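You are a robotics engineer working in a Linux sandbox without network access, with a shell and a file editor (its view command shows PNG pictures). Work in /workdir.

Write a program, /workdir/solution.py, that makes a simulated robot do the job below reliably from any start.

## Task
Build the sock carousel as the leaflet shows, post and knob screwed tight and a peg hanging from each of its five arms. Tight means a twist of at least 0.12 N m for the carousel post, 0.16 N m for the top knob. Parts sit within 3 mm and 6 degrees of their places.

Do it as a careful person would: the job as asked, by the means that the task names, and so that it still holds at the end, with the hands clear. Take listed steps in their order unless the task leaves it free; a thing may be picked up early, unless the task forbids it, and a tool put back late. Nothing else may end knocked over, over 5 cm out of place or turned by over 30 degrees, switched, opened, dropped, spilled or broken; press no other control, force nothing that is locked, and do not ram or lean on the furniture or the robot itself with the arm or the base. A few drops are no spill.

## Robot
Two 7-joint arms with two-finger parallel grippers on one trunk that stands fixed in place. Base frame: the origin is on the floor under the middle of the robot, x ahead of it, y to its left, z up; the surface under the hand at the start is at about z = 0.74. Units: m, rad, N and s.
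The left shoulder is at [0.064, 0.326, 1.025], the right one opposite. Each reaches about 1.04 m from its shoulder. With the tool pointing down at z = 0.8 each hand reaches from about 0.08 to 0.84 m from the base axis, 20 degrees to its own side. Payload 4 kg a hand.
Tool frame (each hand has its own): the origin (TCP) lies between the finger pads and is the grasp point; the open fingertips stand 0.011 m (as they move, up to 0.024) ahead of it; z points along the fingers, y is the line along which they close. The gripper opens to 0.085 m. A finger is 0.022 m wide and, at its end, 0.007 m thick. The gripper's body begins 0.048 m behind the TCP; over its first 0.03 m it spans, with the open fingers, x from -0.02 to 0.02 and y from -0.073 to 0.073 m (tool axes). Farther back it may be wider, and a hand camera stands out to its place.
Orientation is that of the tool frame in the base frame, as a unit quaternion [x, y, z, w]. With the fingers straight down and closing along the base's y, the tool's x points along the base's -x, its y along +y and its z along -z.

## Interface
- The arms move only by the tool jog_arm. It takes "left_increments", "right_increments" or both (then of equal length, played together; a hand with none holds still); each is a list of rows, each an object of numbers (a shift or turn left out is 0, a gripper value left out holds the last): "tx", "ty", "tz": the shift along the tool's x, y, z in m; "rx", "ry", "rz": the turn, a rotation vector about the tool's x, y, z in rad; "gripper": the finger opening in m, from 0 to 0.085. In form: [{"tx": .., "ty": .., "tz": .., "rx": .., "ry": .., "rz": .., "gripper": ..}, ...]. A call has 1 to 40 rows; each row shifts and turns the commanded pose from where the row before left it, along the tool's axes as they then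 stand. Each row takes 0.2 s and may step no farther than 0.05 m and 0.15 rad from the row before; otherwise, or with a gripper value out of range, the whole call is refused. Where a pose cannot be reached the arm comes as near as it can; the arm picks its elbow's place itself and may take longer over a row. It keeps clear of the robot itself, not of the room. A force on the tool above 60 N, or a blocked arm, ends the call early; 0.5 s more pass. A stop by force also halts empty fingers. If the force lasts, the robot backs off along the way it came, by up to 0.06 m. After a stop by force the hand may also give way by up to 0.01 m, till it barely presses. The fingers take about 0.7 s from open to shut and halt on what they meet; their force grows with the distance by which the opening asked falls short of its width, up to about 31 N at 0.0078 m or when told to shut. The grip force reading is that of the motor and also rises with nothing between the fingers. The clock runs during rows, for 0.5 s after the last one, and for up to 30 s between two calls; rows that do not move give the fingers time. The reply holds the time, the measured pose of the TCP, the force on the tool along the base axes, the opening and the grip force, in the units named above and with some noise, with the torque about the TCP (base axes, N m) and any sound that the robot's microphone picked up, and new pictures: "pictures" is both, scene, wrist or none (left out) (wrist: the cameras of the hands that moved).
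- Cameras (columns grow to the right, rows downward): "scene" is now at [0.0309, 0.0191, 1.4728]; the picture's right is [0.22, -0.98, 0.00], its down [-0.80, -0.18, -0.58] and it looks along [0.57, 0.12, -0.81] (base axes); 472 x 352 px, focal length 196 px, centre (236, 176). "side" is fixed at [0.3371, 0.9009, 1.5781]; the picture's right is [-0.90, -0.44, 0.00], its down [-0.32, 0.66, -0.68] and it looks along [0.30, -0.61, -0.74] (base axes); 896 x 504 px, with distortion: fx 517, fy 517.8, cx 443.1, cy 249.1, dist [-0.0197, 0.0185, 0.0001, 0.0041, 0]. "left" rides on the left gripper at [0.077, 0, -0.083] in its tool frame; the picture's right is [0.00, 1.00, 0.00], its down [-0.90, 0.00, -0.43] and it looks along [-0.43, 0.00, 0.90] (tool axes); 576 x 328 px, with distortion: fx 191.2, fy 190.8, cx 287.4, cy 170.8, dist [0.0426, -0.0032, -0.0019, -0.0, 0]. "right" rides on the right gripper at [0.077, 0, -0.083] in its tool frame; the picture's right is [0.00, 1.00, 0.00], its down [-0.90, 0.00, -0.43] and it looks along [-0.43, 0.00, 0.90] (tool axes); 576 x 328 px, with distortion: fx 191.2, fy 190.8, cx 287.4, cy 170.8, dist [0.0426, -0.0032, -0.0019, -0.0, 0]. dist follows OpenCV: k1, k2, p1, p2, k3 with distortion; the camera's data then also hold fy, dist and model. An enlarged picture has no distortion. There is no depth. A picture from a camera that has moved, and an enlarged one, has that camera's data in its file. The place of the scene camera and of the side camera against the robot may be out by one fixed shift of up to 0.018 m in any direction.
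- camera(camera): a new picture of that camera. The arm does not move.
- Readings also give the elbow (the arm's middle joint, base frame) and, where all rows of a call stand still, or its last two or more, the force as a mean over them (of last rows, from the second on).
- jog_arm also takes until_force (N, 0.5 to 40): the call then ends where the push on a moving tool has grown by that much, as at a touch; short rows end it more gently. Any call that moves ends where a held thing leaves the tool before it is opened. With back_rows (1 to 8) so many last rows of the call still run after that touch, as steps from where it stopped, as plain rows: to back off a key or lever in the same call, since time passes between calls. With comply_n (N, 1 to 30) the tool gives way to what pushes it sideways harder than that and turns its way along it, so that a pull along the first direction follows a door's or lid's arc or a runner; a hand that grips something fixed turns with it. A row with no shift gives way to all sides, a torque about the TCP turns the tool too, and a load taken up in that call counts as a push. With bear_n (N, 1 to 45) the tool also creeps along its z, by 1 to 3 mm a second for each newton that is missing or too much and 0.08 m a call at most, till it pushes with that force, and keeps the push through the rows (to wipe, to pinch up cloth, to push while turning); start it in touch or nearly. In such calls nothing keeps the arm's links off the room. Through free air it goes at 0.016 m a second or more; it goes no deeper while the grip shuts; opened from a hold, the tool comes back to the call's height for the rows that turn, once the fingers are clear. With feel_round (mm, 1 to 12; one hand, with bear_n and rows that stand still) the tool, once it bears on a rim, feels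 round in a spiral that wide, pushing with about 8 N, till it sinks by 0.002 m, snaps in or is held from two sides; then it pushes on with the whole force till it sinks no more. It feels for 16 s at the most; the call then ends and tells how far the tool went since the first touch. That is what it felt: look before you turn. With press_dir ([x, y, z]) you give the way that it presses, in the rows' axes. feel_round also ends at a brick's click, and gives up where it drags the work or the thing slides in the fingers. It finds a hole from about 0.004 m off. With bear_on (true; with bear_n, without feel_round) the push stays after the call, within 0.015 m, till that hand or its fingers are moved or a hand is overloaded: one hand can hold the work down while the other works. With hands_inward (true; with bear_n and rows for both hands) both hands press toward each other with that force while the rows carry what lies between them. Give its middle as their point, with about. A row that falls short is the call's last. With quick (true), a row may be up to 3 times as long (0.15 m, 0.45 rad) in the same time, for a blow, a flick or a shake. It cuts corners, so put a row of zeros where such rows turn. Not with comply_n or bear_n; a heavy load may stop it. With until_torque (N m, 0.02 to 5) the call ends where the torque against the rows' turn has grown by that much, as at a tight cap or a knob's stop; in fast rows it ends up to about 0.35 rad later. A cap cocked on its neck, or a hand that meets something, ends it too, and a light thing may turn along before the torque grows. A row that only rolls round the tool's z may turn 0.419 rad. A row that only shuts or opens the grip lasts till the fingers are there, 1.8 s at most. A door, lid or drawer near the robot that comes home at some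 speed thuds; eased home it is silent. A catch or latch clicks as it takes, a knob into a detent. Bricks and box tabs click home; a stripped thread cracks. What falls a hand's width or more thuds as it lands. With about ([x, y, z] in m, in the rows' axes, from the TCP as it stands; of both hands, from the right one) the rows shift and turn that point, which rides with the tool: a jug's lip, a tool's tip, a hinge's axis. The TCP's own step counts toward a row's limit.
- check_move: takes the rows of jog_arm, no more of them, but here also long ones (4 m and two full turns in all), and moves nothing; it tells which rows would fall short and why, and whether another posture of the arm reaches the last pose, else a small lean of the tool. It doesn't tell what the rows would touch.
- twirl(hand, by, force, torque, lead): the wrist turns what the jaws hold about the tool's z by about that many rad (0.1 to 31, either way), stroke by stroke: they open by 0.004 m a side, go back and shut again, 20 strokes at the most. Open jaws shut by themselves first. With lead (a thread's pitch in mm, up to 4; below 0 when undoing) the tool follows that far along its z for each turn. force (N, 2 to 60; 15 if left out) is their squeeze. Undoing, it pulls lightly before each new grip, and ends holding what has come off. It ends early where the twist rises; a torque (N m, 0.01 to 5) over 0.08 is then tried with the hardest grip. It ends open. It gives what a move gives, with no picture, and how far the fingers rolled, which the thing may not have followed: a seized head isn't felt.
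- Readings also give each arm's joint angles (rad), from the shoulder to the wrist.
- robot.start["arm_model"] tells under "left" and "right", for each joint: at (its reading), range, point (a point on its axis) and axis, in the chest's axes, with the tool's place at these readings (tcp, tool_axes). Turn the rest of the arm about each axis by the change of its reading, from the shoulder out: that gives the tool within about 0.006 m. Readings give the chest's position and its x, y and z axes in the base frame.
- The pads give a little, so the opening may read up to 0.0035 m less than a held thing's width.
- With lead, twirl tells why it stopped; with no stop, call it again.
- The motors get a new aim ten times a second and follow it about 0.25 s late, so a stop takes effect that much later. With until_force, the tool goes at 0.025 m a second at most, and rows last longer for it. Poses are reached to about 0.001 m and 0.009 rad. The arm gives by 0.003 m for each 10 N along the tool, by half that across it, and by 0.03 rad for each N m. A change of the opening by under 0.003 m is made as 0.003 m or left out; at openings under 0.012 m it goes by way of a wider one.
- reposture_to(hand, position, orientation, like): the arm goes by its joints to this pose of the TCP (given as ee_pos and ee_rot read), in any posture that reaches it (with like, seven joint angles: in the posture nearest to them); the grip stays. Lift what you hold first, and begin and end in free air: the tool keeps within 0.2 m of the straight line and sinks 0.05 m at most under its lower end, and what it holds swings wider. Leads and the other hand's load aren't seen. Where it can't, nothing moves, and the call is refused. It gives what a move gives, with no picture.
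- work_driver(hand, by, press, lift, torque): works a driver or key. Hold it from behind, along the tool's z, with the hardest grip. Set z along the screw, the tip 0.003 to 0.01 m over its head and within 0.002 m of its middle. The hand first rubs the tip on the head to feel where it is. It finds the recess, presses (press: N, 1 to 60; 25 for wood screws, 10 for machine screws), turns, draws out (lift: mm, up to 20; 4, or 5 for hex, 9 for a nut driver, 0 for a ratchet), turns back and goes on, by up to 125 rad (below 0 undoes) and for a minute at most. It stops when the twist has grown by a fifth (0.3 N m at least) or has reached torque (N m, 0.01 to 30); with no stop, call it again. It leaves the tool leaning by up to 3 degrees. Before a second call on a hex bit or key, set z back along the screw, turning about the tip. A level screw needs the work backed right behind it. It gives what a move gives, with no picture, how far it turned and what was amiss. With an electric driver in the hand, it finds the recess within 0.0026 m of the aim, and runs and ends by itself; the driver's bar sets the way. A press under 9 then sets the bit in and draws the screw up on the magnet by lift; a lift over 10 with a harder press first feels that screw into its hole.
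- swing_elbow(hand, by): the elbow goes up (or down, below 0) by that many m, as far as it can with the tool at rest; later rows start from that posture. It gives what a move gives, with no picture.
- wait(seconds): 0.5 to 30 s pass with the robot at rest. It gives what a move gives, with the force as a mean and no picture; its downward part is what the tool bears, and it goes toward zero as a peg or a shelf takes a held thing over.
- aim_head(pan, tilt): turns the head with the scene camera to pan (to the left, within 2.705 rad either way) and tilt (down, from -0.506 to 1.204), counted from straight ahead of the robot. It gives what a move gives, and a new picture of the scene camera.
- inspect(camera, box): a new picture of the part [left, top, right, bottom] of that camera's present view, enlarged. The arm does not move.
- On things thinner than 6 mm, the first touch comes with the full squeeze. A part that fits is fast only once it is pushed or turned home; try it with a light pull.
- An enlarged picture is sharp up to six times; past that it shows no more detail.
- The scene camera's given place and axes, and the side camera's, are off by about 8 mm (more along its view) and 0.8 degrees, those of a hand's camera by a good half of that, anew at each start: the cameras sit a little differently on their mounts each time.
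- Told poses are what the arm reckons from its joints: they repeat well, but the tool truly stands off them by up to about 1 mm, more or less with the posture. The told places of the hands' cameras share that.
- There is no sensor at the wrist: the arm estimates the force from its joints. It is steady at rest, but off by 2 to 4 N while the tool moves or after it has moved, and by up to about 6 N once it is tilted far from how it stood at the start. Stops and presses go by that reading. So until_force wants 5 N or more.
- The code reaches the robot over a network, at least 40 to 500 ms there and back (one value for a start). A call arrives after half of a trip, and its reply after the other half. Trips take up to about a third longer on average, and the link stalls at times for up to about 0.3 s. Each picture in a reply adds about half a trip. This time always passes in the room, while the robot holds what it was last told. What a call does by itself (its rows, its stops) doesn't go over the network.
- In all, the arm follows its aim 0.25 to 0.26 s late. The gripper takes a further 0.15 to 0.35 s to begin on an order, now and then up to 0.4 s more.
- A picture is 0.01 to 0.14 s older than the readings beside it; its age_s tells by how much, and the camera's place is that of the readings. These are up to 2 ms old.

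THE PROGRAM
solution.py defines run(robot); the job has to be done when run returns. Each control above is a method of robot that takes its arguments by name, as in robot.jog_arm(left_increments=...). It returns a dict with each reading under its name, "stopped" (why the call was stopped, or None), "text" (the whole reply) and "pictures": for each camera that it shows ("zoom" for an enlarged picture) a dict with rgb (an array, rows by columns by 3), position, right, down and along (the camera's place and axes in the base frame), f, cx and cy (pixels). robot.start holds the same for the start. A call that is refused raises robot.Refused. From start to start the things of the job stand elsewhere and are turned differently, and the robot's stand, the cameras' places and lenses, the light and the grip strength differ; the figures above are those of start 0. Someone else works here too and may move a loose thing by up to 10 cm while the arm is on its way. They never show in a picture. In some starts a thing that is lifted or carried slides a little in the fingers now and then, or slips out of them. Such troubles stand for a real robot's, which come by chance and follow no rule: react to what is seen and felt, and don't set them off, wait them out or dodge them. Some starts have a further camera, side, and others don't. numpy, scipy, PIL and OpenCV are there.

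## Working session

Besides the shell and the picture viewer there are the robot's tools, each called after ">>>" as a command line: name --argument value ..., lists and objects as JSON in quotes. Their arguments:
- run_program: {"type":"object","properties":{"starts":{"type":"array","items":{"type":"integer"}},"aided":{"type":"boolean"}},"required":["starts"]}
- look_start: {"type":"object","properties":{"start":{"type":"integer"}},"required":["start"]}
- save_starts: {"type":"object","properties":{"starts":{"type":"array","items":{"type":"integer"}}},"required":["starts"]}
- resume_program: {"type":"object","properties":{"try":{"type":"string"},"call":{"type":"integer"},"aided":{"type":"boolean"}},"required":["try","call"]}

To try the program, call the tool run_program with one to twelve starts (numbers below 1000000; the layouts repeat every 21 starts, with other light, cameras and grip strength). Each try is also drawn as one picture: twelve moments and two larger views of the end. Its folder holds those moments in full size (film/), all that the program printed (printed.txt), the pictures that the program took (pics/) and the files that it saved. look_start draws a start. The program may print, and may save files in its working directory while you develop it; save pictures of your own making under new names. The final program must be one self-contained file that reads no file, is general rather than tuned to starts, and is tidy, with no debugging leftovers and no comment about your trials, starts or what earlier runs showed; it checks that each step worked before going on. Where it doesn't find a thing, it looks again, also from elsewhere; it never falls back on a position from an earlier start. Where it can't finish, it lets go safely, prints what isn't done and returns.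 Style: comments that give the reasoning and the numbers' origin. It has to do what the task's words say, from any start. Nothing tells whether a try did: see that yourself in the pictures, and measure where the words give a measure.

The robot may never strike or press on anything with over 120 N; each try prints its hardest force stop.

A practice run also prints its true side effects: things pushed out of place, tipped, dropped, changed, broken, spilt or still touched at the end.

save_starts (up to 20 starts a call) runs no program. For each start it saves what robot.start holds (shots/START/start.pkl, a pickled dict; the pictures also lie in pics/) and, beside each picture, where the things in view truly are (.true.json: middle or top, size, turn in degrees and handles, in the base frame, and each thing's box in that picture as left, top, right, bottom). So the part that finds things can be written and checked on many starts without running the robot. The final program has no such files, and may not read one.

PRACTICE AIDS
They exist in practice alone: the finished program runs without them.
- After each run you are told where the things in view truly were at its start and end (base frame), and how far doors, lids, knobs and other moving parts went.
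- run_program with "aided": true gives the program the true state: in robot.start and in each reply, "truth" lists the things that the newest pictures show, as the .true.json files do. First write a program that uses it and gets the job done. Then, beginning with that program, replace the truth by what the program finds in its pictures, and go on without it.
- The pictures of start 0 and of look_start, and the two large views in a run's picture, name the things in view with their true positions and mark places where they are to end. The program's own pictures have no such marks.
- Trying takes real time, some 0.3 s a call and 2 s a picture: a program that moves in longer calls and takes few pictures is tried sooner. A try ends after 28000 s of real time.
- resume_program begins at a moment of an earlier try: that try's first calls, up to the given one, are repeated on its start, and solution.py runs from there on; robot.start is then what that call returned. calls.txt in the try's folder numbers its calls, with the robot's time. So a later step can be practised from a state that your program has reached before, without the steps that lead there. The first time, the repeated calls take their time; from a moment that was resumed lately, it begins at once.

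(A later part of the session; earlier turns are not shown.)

```bash
cd /workdir; cat src/70_looking* src/80_handling*
```

```text
# ---------------------------------------------------------------- moving about and looking

# Tool x, tool z and outward tilt of three views that overlap and cover one side of the table.
SURVEY = ((0.47, 1.12, 0.0), (0.55, 1.12, 0.25), (0.62, 1.14, 0.5))
SURVEY_SHIFTS = (0.0, -0.13, 0.1)  # sideways, for a second and a third look
# Views for calibration: the target's place in the tool frame, the tool's roll, and its tilt. Pure rolls
# at two distances give the tool's axis in the picture; the others give scale and turn about that axis.
CALIBRATION = [((0, 0, 0.19), -1.7, 0), ((0, 0, 0.085), -1.7, 0), ((0, 0, 0.085), 0, 0), ((0, 0, 0.085), 1.7, 0),
               ((0, 0, 0.19), 1.7, 0), ((0, 0, 0.19), 0, 0), ((0.03, 0.07, 0.1), 0, 0), ((0.03, -0.07, 0.1), 0, 0),
               ((0.02, 0, 0.11), 0, 0.4), ((0.05, 0, 0.11), 0, -0.3)]


class Explorer:
    """Takes the hands about, and keeps the world up to date with their cameras."""

    def __init__(self, robot):
        self.robot, self.world = robot, World()
        self.hands = [Hand(robot, name) for name in ("left", "right")]
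        self.planner = Planner(self.world, self.hands)

    def travel(self, hand, *run):
        for pose, joints in self.planner.road(hand, *run):
            hand.barred.append(pose)
            hand.go(pose, joints)
            hand.barred.pop()

    def park(self, hand):
        if hand.pose.gap(hand.home)[0] > 0.02:
            self.travel(hand, hand.home)

    def work_with(self, hand):
        for other in self.hands:
            if other is not hand:
                self.park(other)

    def look_at(self, point, radius, distance=0.2, roll=0.0):
        """A picture of what lies round a point, from above; if it can be, with the nearest hand and as asked."""
        hands, points = sorted(self.hands, key=lambda hand: np.linalg.norm(hand.pose.p - point)), self.world.obstacles()
        for yaw, farther, hand, tilt in itertools.product((roll, 0), (0, 0.08, 0.16), hands, (0, 0.2, 0.4, 0.6, -0.2)):
            outward = heading(point - hand.chain.shoulder)
            R = tool_facing(outward + yaw, tilt, outward)
            # 30 mm toward the camera's side lies the middle of what the fingers leave free.
            pose = Pose(point - R @ [0.03, 0, distance + farther], R)
            if hand.chain.solve(pose) is not None and self.planner.clearance(pose, hand.opening, points, hand.load) > 0.02:
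                self.work_with(hand)
                self.travel(hand, pose)
                return hand.photo(point, radius)
        raise Trouble("neither hand can get a view")

    def survey_views(self, shift=0.0):
        views = []
        for hand in self.hands:
            self.work_with(hand)
            for x, z, tilt in SURVEY:
                self.travel(hand, Pose([x, (0.27 + shift) * hand.chain.side, z], tool_facing(0, tilt)))
                # The part of the picture that the fingers leave free.
                views.append(hand.zoom(np.tile(hand.frame_size, 2) * [0.195, 0, 0.805, 0.61]))
        return views

    def get_bearings(self):
        """Finds the leaflet and the foot, calibrates the cameras, and then finds all the rest."""
        for hand in self.hands:
            hand.go(hand.home, hand.chain.solve(hand.home))
        views = []
        for shift in SURVEY_SHIFTS:
            views += self.survey_views(shift)
            self.world.take_stock(views, ("wood", "teal", "orange"))
            if self.world.stand and self.world.built:
                break
        for hand in reversed(self.hands):
            self.calibrate(hand)
        self.world = self.planner.world = World()
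        self.world.take_stock(views)
        if not self.world.built:
            raise Trouble("the foot is not to be found")

    def seek(self, kind, near=None):
        """Looks for the missing parts of a kind: first where one was lost, then all over, up to three times."""
        world = self.world
        if near is not None:
            world.observe(self.look_at(np.r_[near[:2], TABLE], 0.2))
        for shift in SURVEY_SHIFTS:
            if world.missing(kind):
                world.take_stock(self.survey_views(shift))
            if world.missing(kind):
                world.tumbled.add(kind)

    def calibration_poses(self, hand, target):
        outward, points = heading(target.middle - hand.chain.shoulder), self.world.obstacles()
        poses = [Pose(target.middle - R @ place, R) for place, roll, tilt in CALIBRATION
                 for R in [tool_facing(outward + roll, tilt, outward)]]
        return [pose for pose in poses if hand.chain.solve(pose) is not None
                and self.planner.clearance(pose, hand.opening, points) > 0.02]

    def calibrate(self, hand):
        """Finds how a camera truly sits on its hand, from views of one small part from many sides."""
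        self.work_with(hand)
        handy = hand.chain.shoulder * [1, 0.5, 1] + [0.45, 0, 0]
        targets = [(t, self.calibration_poses(hand, t)) for t in self.world.loose
                   if t.kind in (HUB, DISC, KNOB, PEG) and t.rest != "in the rack"]
        targets.sort(key=lambda entry: 0.15 * (entry[0].kind in (KNOB, PEG)) - 0.1 * len(entry[1]) - 0.3 * entry[0].score
                     + np.linalg.norm((entry[0].middle - handy)[:2]))
        for target, poses in targets[:3]:
            sightings, pose, misses = [], target.pose, np.zeros(0)
            for where in poses:
                self.travel(hand, where)
                doubt = 8 if len(sightings) > 2 else 20
                view = hand.photo(pose(target.shape.middle), target.shape.radius + doubt * MM)
                seen = search(view, target.shape, pose, (doubt, doubt, 6, 1, 1, 8 * (target.kind in (HUB, PEG))))
                if seen.support > 0.45:
                    sightings.append((view.tool, view.camera.pose.inv()(seen.pose(target.shape.middle))))
                    hand.lens, middle, misses = fit_lens(hand.mount, sightings, target.middle)
                    pose = seen.pose.shifted(middle - seen.pose(target.shape.middle))
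            if np.count_nonzero(misses < 1 * MM) >= 7:
                return
            hand.lens = hand.mount
        raise Trouble(f"the {hand.name} camera could not be calibrated")

# ---------------------------------------------------------------- handling

TOUCH = 7.0  # N; the force reading wanders by up to 4 N while the tool moves
SEATED = 3 * MM  # heights are known to about 1.5 mm each from the camera and from the arm
# Where to aim when a part does not go in. The narrowest mouth, the knob's, takes it from about 0.8 mm off,
# which rings of six round the seen place cover without a gap. At no offset, it is looked at afresh.
PECKS = [0 * UP] + [r * MM * about_z(np.radians(first + a))[:, 0] for r, first in (
    (0, 0), (1.2, 0), (0, 0), (2.1, 30), (2.4, 0)) for a in ((0, 180, 60, 240, 120, 300) if r else (0,))]


class Handler(Explorer):
    """Picks things up and puts them in their seats, looking again before each contact."""

    attempt = None  # the move that is under way

    def approach(self, move):
        """Brings the hand before its thing and looks; gives the move as it has to be made now, if there is one."""
        for _ in range(4):
            hand, thing, self.attempt = move.hand, move.thing, move
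            pose = thing.pose @ move.grasp
            self.work_with(hand)
            hand.set_fingers(move.opening)
            self.travel(hand, backed(pose, LOOK_BACK), pose, pose.shifted(move.way_out[-1]))
            self.world.observe(hand.photo(thing.middle, thing.shape.radius + 0.035))
            seen = [t for t in self.world.lying(thing.kind)
                    if t.score > FAIR and np.linalg.norm(t.middle - thing.middle) < 0.04]
            if not seen:
                self.world.forget(thing)
                self.seek(thing.kind, thing.middle)
                return None
            move = move.again(min(seen, key=lambda t: np.linalg.norm(t.middle - thing.middle)))
            if not move:
                return None
            distance, angle = hand.pose.gap(backed(move.thing.pose @ move.grasp, LOOK_BACK))
            if move.hand is hand and distance < 0.04 and angle < 0.4:
                return move
        raise Trouble(f"the {thing.kind.name} looks different from every side")

    def pinch(self, hand, pose, width, opening):
        """Goes in along the fingers and shuts them; tells whether they hold something of that width, else draws back."""
        if abs(hand.opening - opening) > 2 * MM:
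            hand.set_fingers(opening)
        if hand.pose.gap(backed(pose, LOOK_BACK))[0] > 8 * MM or hand.pose.gap(pose)[1] > 0.1:
            hand.settle(backed(pose, LOOK_BACK))
        hand.settle(backed(pose, 0.03))
        stopped = hand.jog(pose, step=5 * MM, until_force=10)["stopped"]
        if not stopped or hand.pose.gap(pose)[0] < 2 * MM:
            hand.set_fingers(0)
        if hand.grips(width):
            return True
        hand.set_fingers(opening)
        hand.jog(backed(hand.pose, LOOK_BACK))
        return False

    def pick(self, move):
        hand, thing = move.hand, move.thing
        pose = thing.pose @ move.grasp
        gripped = self.pinch(hand, pose, move.width, move.opening)
        self.world.forget(thing)
        if not gripped:
            # It may never have been what it seemed, so it is looked for afresh.
            self.seek(thing.kind, thing.middle)
            if self.world.missing(thing.kind):
                self.world.lose(thing)
            raise Trouble(f"the fingers did not get round the {thing.kind.name}")
        # The pads centre the thing between them; along them it stays where it lay.
        held = hand.pose.inv() @ thing.pose
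        hand.load, hand.load_width = Thing(thing.kind, move.grasp.inv(), thing.rest), move.width
        hand.load.pose.p[::2] = held.p[::2]
        hand.origin = pose.shifted(move.way_out[-1] - LIFT * UP)
        hand.jog(*[pose.shifted(shift) for shift in move.way_out], step=0.012)

    def measure_load(self, hand, seat, close_up=None):
        """Finds how a part sits in the fingers, where it may have slid or swung, and whether it can still be seated."""
        held, axes, planned = hand.held, hand.pose.R, hand.load.pose
        view = hand.photo(held.pose(held.shape.hull), 12 * MM)
        # Where a peg showed only its head, it is not known which way its flat tail faces, nor does it matter.
        unknown = held.kind is PEG and not PEG.rests[hand.load.rest].period
        firm, spin = max(((search(view, held.shape, held.pose @ spin, (1.5, 0.8, 1, 0.8, 1.5, 0.8), axes), spin)
                          for k in range(8 if unknown else 1) for spin in [Pose(R=about_z(k * np.pi / 8))]),
                         key=lambda pair: pair[0].evidence)
        # One that sits as planned has a support of 0.65 or more. One that does not has gone the way of its weight.
        guesses = [held.pose] + [held.pose.turned(turn(swing * axes[:, 1]), hand.pose.p).shifted(-slide * UP)
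                                 for swing in (-0.45, 0, 0.45) for slide in (4 * MM, 14 * MM) if firm.support < 0.65]
        slid = max((search(view, held.shape, guess @ spin, (9, 1, 9, 1, 16, 2), axes) for guess in guesses),
                   key=lambda seen: seen.evidence)
        seen = slid if slid.support > firm.support + 0.08 and slid.evidence > firm.evidence else firm
        if seen.support < 0.45:
            raise Trouble(f"the {held.kind.name} cannot be made out in the fingers")
        if close_up:
            seen = fit([view, close_up], held.shape, seen.pose, (1, 0.6, 0.6, 0.6, 1, 0.6), axes, 1.5 * MM)
        hand.load.pose = view.tool.inv() @ seen.pose @ spin.inv()
        distance, angle = planned.gap(hand.load.pose)
        if (distance > 4 * MM or angle > 0.08) and not self.planner.can_seat(hand, seat):
            raise Trouble(f"the {held.kind.name} has slid too far in the fingers")

    def present(self, hand, seat):
        """Holds a part near its seat and finds both in one picture, so that the camera's errors cancel."""
        self.travel(hand, *self.planner.outlook(hand, seat))
        nose, host = hand.load.kind.nose, seat.host
        mouth, end = seat.pose(nose) + seat.depth * UP, hand.held.pose(nose)
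        view = hand.photo((mouth + end) / 2, max(0.04, np.linalg.norm(mouth - end) / 2 + 0.015))
        self.measure_load(hand, seat, view)
        view.held = [hand.held]
        seen = self.world.sight(view, host)
        if seen.support < 0.3:
            raise Trouble(f"the {host.kind.name} is not where it was")
        self.world.follow(host, seen.pose)

    def lower(self, hand, seat, offset=0 * UP):
        """Lowers the held part toward its seat until it touches; gives how far above the seat it stopped."""
        goal = (seat.pose @ Pose(offset)) @ hand.load.pose.inv()
        entry = goal.shifted((seat.depth + HOVER) * UP)
        if hand.pose.gap(entry)[0] > 8 * MM:
            hand.jog(entry.shifted(max(hand.pose.p[2] - entry.p[2], 0) * UP))
        hand.settle(entry)
        hand.jog(goal.shifted(-SEATED * UP), step=2 * MM, until_force=TOUCH)
        return hand.pose.p[2] - goal.p[2]

    def push(self, hand, above):
        """Bears down on the held part, giving way sideways, while it sinks; gives how far above its seat it ends."""
        seated = hand.pose.p[2] - above
        for _ in range(8):
            before = hand.pose.p[2]
            hand.play([{"tz": 0.0}] * 8, bear_n=10, comply_n=4, press_dir=(-hand.pose.R[2]).tolist())
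            if hand.pose.p[2] > before - 1.5 * MM or hand.pose.p[2] < seated - 2 * SEATED:
                break
        # The arm is left aiming deeper than it stands, and would dive when the fingers open.
        hand.settle(hand.pose)
        return hand.pose.p[2] - seated

    def insert(self, hand, seat):
        """Gets the held part into its seat, as far as that goes without turning."""
        for offset in PECKS:
            if not offset.any():
                self.present(hand, seat)
            above = self.lower(hand, seat, offset)
            if above > seat.depth + SEATED / 2:
                # Nothing stands that high, so the part hangs lower in the fingers than it seems to.
                hand.load.pose = hand.pose.inv() @ hand.held.pose.shifted((seat.depth - above) * UP)
                above = seat.depth
            elif seat.thread + SEATED / 2 < above < seat.depth - (SEATED if seat.depth > 0.02 else 0):
                # It may have caught the edge of the opening, or rub on its way down.
                above = self.push(hand, above)
            if above < -2 * SEATED:
                raise Trouble(f"the {hand.load.kind.name} has given way in the fingers")
            # A part that is stuck more than half way in is held askew. Let go, it rights itself.
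            if above < (seat.thread + seat.depth) / 2:
                return
            hand.jog(hand.pose.shifted((seat.depth + HOVER + 2 * MM - above) * UP), step=4 * MM, until_force=20)
        raise Trouble(f"the {hand.load.kind.name} does not go into its seat")

    def release(self, hand):
        hand.load = None
        if hand.opening < hand.load_width + 5 * MM:
            hand.set_fingers(hand.load_width + 10 * MM)
        hand.jog(backed(hand.pose, RETREAT), step=0.01)

    def set_down(self, hand, seat):
        """Lays the held part on the table, to be taken again."""
        kind, entry = hand.load.kind, (seat.pose @ hand.load.pose.inv()).shifted(HOVER * UP)
        self.travel(hand, entry.shifted(0.015 * UP), entry)
        self.measure_load(hand, seat)
        self.lower(hand, seat)
        self.release(hand)
        self.world.loose.append(seat.filled(kind))

    def carry(self, move):
        """Picks a thing up and, unless it is bound for the carousel, lays it down; gives the move that was made."""
        move = self.approach(move)
        if move:
            self.attempt = move
            self.pick(move)
            if not move.seat.host:
                self.set_down(move.hand, move.seat)
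        return move

    def free_up(self, thing):
        """Pushes a thing that no pinch can get at into the open, if there is a way to."""
        nudge = self.planner.nudge(thing)
        if nudge:
            hand, pose, shift = nudge
            self.work_with(hand)
            hand.set_fingers(0)
            self.travel(hand, backed(pose, LOOK_BACK), pose, pose.shifted(shift))
            hand.jog(pose, pose.shifted(shift), step=5 * MM, until_force=10)
            hand.jog(backed(hand.pose, RETREAT))
            self.world.forget(thing)
            self.world.tumbled.add(thing.kind)
            self.seek(thing.kind, thing.middle + shift)

    def empty(self, hand):
        """After a setback: puts back what the fingers still hold, and looks where the part has come to lie."""
        if hand.grips(hand.load_width):
            hand.jog(hand.pose.shifted(0.02 * UP), step=5 * MM, until_force=20)
            self.travel(hand, hand.origin.shifted(LIFT * UP), hand.origin)
            hand.jog(hand.origin, step=4 * MM, until_force=TOUCH)
            lost = hand.held
            self.release(hand)
        else:
            lost, hand.load = hand.held, None
            hand.set_fingers(hand.load_width + 0.02)
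        self.world.lose(lost)
        self.robot.wait(seconds=3)
        self.seek(lost.kind, lost.middle)
```

```bash
cd /workdir; cat src/40_world*; cat runs/032_start134/calls.txt | sed -n 60,120p | tr '\n' ';'; ls runs/032_start134/pics | tail -8; ls -la --time-style=full-iso runs/032_start134/ runs/032_start134/pics | tail -20; free -m; nproc
```

```text
# ---------------------------------------------------------------- what is where

FIXTURES = (RACK, HOLDER, RAILS)
SPINNING = (HUB, ARM, PEG)
COLOURS = ("wood", "teal", "orange", "white", "metal")
FAIR = 0.3  # true sightings score more than this; a thing that is only supposed to be there scores just this
SLOPES = np.array(list(itertools.product(np.linspace(-0.4, 0.4, 21), repeat=2)))  # of a thing on the foot
USUAL_RESTS = {POST: ["lying"], PEG: ["lying", "on edge"], ARM: ["upright", "on rails"]}


class World:
    """The leaflet's stand, the loose things on the table, and the carousel as far as it is built."""

    def __init__(self):
        self.stand, self.loose, self.built = [], [], []
        self.doubted = []  # a part that may have left its place, but is still to be kept clear of there
        self.tumbled = set()  # kinds of which one was dropped, and may now lie any way up

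    def things(self, without=()):
        return [t for t in self.stand + self.loose + self.built + self.doubted if t not in without]

    def obstacles(self, without=()):
        return np.vstack([np.zeros((0, 3))] + [t.skin for t in self.things(without)])

    def lying(self, kind):
        return [t for t in self.loose if t.kind is kind]

    def mounted(self, kind):
        return [t for t in self.built if t.kind is kind]

    def missing(self, kind):
        """Whether a part of this kind is neither mounted nor plainly seen on the table."""
        return len(self.mounted(kind)) + sum(t.score > FAIR for t in self.lying(kind)) < ORDER.count(kind)

    def forget(self, thing):
        self.loose = [t for t in self.loose if t is not thing]

    def lose(self, part):
        """Takes note that a part has fallen. One that fell on end may still stand, which no wide search would show."""
        # The post is heavy enough to knock arms over, and an arm on its side may pass for it.
        self.tumbled |= {POST, ARM} if part.kind is POST else {part.kind}
        standing = part.kind.rests.get("on end")
        if standing and standing.pose.R[2] @ part.pose.R[2] > 0.95:
            fall = TABLE - part.skin[:, 2].min()
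            self.loose.append(Thing(part.kind, part.pose.shifted(fall * UP), "on end", FAIR))

    def follow(self, part, seen):
        """Takes over a new sighting of a mounted part."""
        if part.kind in (ARM, PEG):
            # These have some degrees and millimetres of play, and tell little about the rest.
            part.pose = seen
            return
        axis, spin = self.built[0].pose.p, about_z(heading((seen.R @ part.pose.R.T)[:, 0]) * (part.kind is HUB))
        shift = (seen(part.shape.middle) - part.pose.turned(spin, axis)(part.shape.middle)) * [1, 1, 0]
        for thing in self.built:
            thing.pose = (thing.pose.turned(spin, axis) if thing.kind in SPINNING else thing.pose).shifted(shift)

    def sight(self, view, part):
        """Looks for a mounted part near its place."""
        # An arm swings with the hub and in its socket, and sags until the knob clamps it.
        sag = 0.3 if self.mounted(KNOB) else 6
        spin = 8 if self.mounted(ARM) else 36
        spread = {ARM: (4, 12, sag, 0.3, sag, 10), HUB: (5, 5, 0.3, 0, 0, spin)}.get(part.kind, (5, 5, 0.3, 0, 0, 0))
        shape = PEG_HEAD.shape if part.kind is PEG else part.shape
        hiders = view.held + [t for t in self.built if t is not part]
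        return search(view, shape, part.pose, spread, part.pose.R, hiders)

    def follow_spin(self, view):
        """The hub may have turned on the post with all that it carries; the least turn that fits the arms is taken."""
        axis, arms = self.built[0].pose.p, self.mounted(ARM)
        spinning = {thing: thing.pose for thing in self.built if thing.kind in SPINNING}

        def turn_by(spin):
            for thing, pose in spinning.items():
                thing.pose = pose.turned(about_z(spin), axis)

        for spin in sorted(np.radians(np.arange(-180, 180, 12)), key=abs) * bool(arms):
            turn_by(spin)
            seen = [self.sight(view, arm) for arm in arms]
            more = [heading(about_z(-heading(arm.middle - axis)) @ (s.pose(ARM.shape.middle) - axis))
                    for arm, s in zip(arms, seen) if s.support > 0.45]
            if 2 * len(more) >= len(arms):
                return turn_by(spin + np.median(more))
        turn_by(0)

    def confirm(self, view, part):
        seen = self.sight(view, part)
        # A peg's head is as round and as wide as the eye under it, so its colour has to show too.
        if seen.support < 0.45 or part.kind is PEG and Plan(view).agreement(Thing(PEG_HEAD, seen.pose))[1] < 0.6:
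            return False
        if part.kind is not ARM or self.mounted(KNOB):
            self.follow(part, seen.pose)
        return True

    def find_leaflet(self, views):
        """The leaflet is the one tall obstacle, and its print must not be taken for parts."""
        found = []
        for view in views:
            hem = Plan(view).find_leaflet()
            seen = fit([view], hem.shape, hem.pose, (10, 10, 1, 0.1, 0.5, 4), reach=8 * MM)
            found.append((hem.score * seen.support, seen.pose))
        score, pose = max(found, key=lambda f: f[0])
        if score > 7:
            # It stands like a tent, so there is a second panel behind the ridge.
            self.stand = [Thing(LEAFLET, pose), Thing(LEAFLET, pose.turned(about_z(np.pi), pose([0, 0, 0.34])))]

    def find_foot(self, views):
        found = [self.measure(view, plan, thing) for view in views for plan in [Plan(view, self.stand)]
                 for thing in plan.find_grey(FOOT, "upright", 1)]
        foot = max((t for t in found if t.score > 0.25), key=lambda t: t.score, default=None)
        return foot and Thing.lying(FOOT, "upright", foot.middle, 0)

    def ground(self, points):
        """The height of the table, or of the foot's plate, under these points."""
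        return TABLE + np.interp(np.linalg.norm((points - self.built[0].pose.p)[:, :2], axis=1), *PLATE)

    def propped(self, shape, pose, eye):
        """The pose of a thing that is seen there, but rests on the foot: as low as it can lie, and nearer to the eye."""
        points = seen = pose(shape.skin)
        middle = seen.mean(axis=0)
        tilts = SLOPES @ (seen - middle)[:, :2].T
        for _ in range(2):
            lifts = (self.ground(points) - seen[:, 2] - tilts).max(axis=1)
            best = np.argmin(lifts + 6 * MM * np.linalg.norm(SLOPES, axis=1))
            rise = lifts[best] + tilts[best]
            points = ((seen - middle) @ turn(np.cross(np.r_[SLOPES[best], 0], UP)).T + middle + lifts[best] * UP
                      + (eye - seen) * [1, 1, 0] * (rise / (eye - seen)[:, 2])[:, None])
        R = Rotation.align_vectors(points - points.mean(axis=0), seen - middle)[0].as_matrix()
        return pose.turned(R, middle).shifted(points.mean(axis=0) - middle)

    def measure(self, view, plan, thing):
        """Fits a thing that rests on something, and scores how well the picture bears it out."""
        hiders = [t for t in self.stand + self.built + self.loose
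                  if t.kind is not thing.kind and t.kind.colour in ("dark", "metal", "wood")
                  and np.linalg.norm(t.middle - thing.middle) < 0.25 and not self.same(t, thing)]
        on_foot = thing.kind in self.tumbled and thing.rest != "on end" and self.ground(thing.skin).max() > TABLE
        # An arm may lie across another part, at another height and tilt than on the table.
        give = 3.0 if on_foot else 2.0 if thing.kind is ARM else 0.5
        guesses, spread, axes = [thing.pose], (6, 6, give, give, give, 4), np.eye(3)
        if thing.kind is POST and thing.rest == "lying":
            # Its two thick parts look alike from afar, and only they tell where it lies along its length.
            guesses += [thing.pose.turned(about_z(np.pi), thing.pose(z * MM * UP)) for z in (92, 62.5)]
            spread, axes = (20, 5, give, give, give, 3), about_z(heading(thing.pose.R[:, 2]))
        elif thing.rest == "on end" and thing.score <= FAIR:
            spread = (14, 14, give, 3, 3, 8)
        if on_foot:
            guesses += [self.propped(thing.shape, guess, view.camera.pose.p) for guess in guesses]

        def merit(seen):
            # One picture hardly tells a raised thing from a lower one behind it, but nothing lies inside the foot.
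            skin = seen.pose(thing.shape.skin)
            return seen.support - 0.3 * (on_foot and (self.ground(skin) - skin[:, 2]).max() > 6 * MM)

        seen = max((search(view, thing.shape, guess, spread, axes, hiders) for guess in guesses), key=merit)
        thing = Thing(thing.kind, seen.pose, thing.rest)
        in_view, inside, around = plan.agreement(thing)
        if thing.rest == "on end":
            # It turns no bright face upward.
            thing.score = float(in_view * ramp(seen.support, 0.3, 0.6))
        elif thing.kind is POST:
            # Its outline has a support of 0.55 or more, and that of things like it stays under 0.45.
            thing.score = float(in_view * ramp(seen.support, 0.35, 0.7) * (0.5 + 0.5 * (inside - 0.5 * around)))
        else:
            thing.score = float(in_view * (inside - around) * (0.5 + 0.5 * seen.support))
        if (thing.kind is KNOB or thing.kind is HUB and HUB in self.tumbled) and view.shows_other_face(thing):
            thing = thing.reversed()
        # Two things cannot be in one place, nor can one float; of two equal sightings the closer one counts.
        gap = min([t.distance(thing.skin).min() for t in hiders], default=1.0)
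        if gap < -4 * MM or thing.rest == "on rails" and gap > 4 * MM:
            thing.score *= 0.8
        thing.score -= 0.05 * plan.pixel / MM
        return thing

    @staticmethod
    def same(one, other):
        """Whether two sightings must be of one and the same thing."""
        if one.kind is other.kind and one.kind not in (ARM, PEG):
            return True
        # One picture tells little of a thing's height, so they are compared at the same one.
        level = (one.middle - other.middle)[2] * UP
        shared = (one.distance(other.skin + level) < 4 * MM).mean() + (other.distance(one.skin - level) < 4 * MM).mean()
        return shared > 0.55 and (one.kind.colour == other.kind.colour or {one.kind, other.kind} == {ARM, POST})

    def note(self, thing):
        rivals = [t for t in self.loose if self.same(t, thing)]
        # What shows only its rim may pass for its reverse, so it takes a far better sighting to turn it round.
        rim = thing.kind in HOLED_FACE and thing.rest == "lying"
        if thing.score > FAIR and all(thing.score > t.score * (1.4 if rim and t.rest == "lying" else 1) for t in rivals):
            self.loose = [t for t in self.loose if t not in rivals] + [thing]

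    def rests(self, kind):
        if kind in self.tumbled:
            return [rest for rest in kind.rests if rest not in ("in the rack", "on end")]
        return USUAL_RESTS.get(kind, ["upright"])

    def recheck(self, view, plan):
        """Follows the known things in a new picture, and forgets those that have plainly gone."""
        for thing in list(self.loose):
            in_view, coloured, _ = plan.agreement(thing)
            if in_view < 0.6 or thing.rest == "in the rack" or any(view.hidden(thing, t) for t in self.lying(RACK)):
                continue
            again = self.measure(view, plan, thing)
            if again.score > 0.6 * thing.score:
                thing.pose, thing.rest, thing.score = again.pose, again.rest, again.score
            elif coloured < 0.2 and thing.kind is not POST and thing.rest != "on end":
                self.loose.remove(thing)
            else:
                # Any fair sighting may now take its place.
                thing.score = FAIR

    def observe(self, view, colours=COLOURS, recheck=True):
        """Brings the loose things up to date with one picture."""
        mounted = [Thing(STUD, t.pose) if t.kind is FOOT and self.tumbled else t for t in self.built]
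        plan = Plan(view, self.stand + mounted + self.doubted + view.held)
        if plan.seen.sum() < 500:
            return
        if recheck:
            self.recheck(view, plan)
        standing = [t for t in self.loose if t.rest == "on end" and t.score > FAIR]
        for thing in standing:
            plan.hide(thing)
        settled = [t.kind for t in self.built + standing if t.kind not in (ARM, PEG)]
        for colour in colours:
            kinds = [k for k in FIXTURES + (HUB, DISC, KNOB, PEG, ARM, POST) if k.colour == colour and k not in settled]
            if colour == "orange":
                self.find_in_rack(view, plan)
            if kinds and colour != "metal":
                for readings in plan.find_coloured(colour, [(k, rest) for k in kinds for rest in self.rests(k)]):
                    self.note(max((self.measure(view, plan, t) for t in readings), key=lambda t: t.score))
            elif kinds:
                for thing in self.lying(ARM) + self.lying(RACK):
                    if thing.score > 0.6:
                        plan.hide(thing)
                for thing in plan.find_grey(POST, "lying", 3):
                    self.note(self.measure(view, plan, thing))

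    def take_stock(self, views, colours=COLOURS):
        """Finds everything in the views of a survey: first what hides or resembles other things."""
        if not self.stand:
            self.find_leaflet(views[2::3])
        if not self.built:
            self.built = [foot for foot in [self.find_foot(views)] if foot]
        for some in (colours[:1], colours[1:]):
            for view in views:
                self.observe(view, some, recheck=False)

    def find_in_rack(self, view, plan):
        """A peg in the rack shows little more than its head, so each hole is looked at by itself."""
        for rack in self.lying(RACK):
            for hole in rack.pose(RACK_HOLES):
                head = Thing(PEG_HEAD, Pose(hole))
                in_view, inside, around = plan.agreement(head)
                if in_view > 0.5 and inside > 0.75:
                    head = self.measure(view, plan, head)
                    self.note(Thing(PEG, head.pose, "in the rack", head.score))
                    plan.hide(Thing(PEG, head.pose))

60 161.3 s inspect;61 193.2 s jog_arm;62 198.8 s reposture_to;63 199.0 s inspect;64 204.2 s reposture_to;65 206.4 s jog_arm;66 207.7 s jog_arm;67 209.9 s jog_arm;68 216.6 s reposture_to;69 216.8 s inspect;70 218.4 s jog_arm;71 219.4 s reposture_to;72 221.1 s jog_arm;73 222.6 s jog_arm;74 224.7 s jog_arm;75 228.8 s jog_arm;76 235.3 s reposture_to;77 235.5 s inspect;78 238.5 s reposture_to;79 239.8 s reposture_to;80 241.9 s jog_arm;81 243.2 s jog_arm;82 245.5 s jog_arm;83 247.4 s jog_arm;84 249.0 s reposture_to;85 253.9 s jog_arm;86 255.2 s jog_arm;87 257.3 s jog_arm;88 260.9 s wait;89 267.5 s reposture_to;90 267.7 s inspect;91 281.2 s reposture_to;92 281.4 s inspect;93 292.3 s jog_arm;94 295.7 s reposture_to;95 295.9 s inspect;96 304.7 s jog_arm;97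 306.2 s reposture_to;98 308.3 s jog_arm;99 309.6 s jog_arm;100 311.9 s jog_arm;101 316.5 s reposture_to;102 320.0 s reposture_to;103 322.7 s reposture_to;104 322.9 s inspect;105 324.5 s jog_arm;106 325.5 s reposture_to;107 327.2 s jog_arm;108 328.9 s jog_arm;109 331.0 s jog_arm;110 341.7 s reposture_to;111 343.4 s jog_arm;112 349.6 s reposture_to;113 349.8 s inspect;114 357.7 s reposture_to;115 359.1 s jog_arm;116 363.5 s reposture_to;117 363.6 s inspect;120_zoom.json
120_zoom.png
132_zoom.json
132_zoom.png
142_zoom.json
142_zoom.png
147_zoom.json
147_zoom.png
-rw-r--r-- 1 agent agent    201 1970-01-01 00:00:00.000000000 +0000 078_zoom.json
-rw-r--r-- 1 agent agent 203036 1970-01-01 00:00:00.000000000 +0000 078_zoom.png
-rw-r--r-- 1 agent agent    200 1970-01-01 00:00:00.000000000 +0000 082_zoom.json
-rw-r--r-- 1 agent agent 201271 1970-01-01 00:00:00.000000000 +0000 082_zoom.png
-rw-r--r-- 1 agent agent    201 1970-01-01 00:00:00.000000000 +0000 090_zoom.json
-rw-r--r-- 1 agent agent 198961 1970-01-01 00:00:00.000000000 +0000 090_zoom.png
-rw-r--r-- 1 agent agent    200 1970-01-01 00:00:00.000000000 +0000 099_zoom.json
-rw-r--r-- 1 agent agent 195312 1970-01-01 00:00:00.000000000 +0000 099_zoom.png
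-rw-r--r-- 1 agent agent    201 1970-01-01 00:00:00.000000000 +0000 114_zoom.json
-rw-r--r-- 1 agent agent 226019 1970-01-01 00:00:00.000000000 +0000 114_zoom.png
-rw-r--r-- 1 agent agent    202 1970-01-01 00:00:00.000000000 +0000 117_zoom.json
-rw-r--r-- 1 agent agent 234074 1970-01-01 00:00:00.000000000 +0000 117_zoom.png
-rw-r--r-- 1 agent agent    201 1970-01-01 00:00:00.000000000 +0000 120_zoom.json
-rw-r--r-- 1 agent agent 214816 1970-01-01 00:00:00.000000000 +0000 120_zoom.png
-rw-r--r-- 1 agent agent    201 1970-01-01 00:00:00.000000000 +0000 132_zoom.json
-rw-r--r-- 1 agent agent 238350 1970-01-01 00:00:00.000000000 +0000 132_zoom.png
-rw-r--r-- 1 agent agent    199 1970-01-01 00:00:00.000000000 +0000 142_zoom.json
-rw-r--r-- 1 agent agent 216691 1970-01-01 00:00:00.000000000 +0000 142_zoom.png
-rw-r--r-- 1 agent agent    198 1970-01-01 00:00:00.000000000 +0000 147_zoom.json
-rw-r--r-- 1 agent agent 195377 1970-01-01 00:00:00.000000000 +0000 147_zoom.png
               total        used        free      shared  buff/cache   available
Mem:            3984         336        3674          13         193        3647
Swap:              0           0           0
2
```

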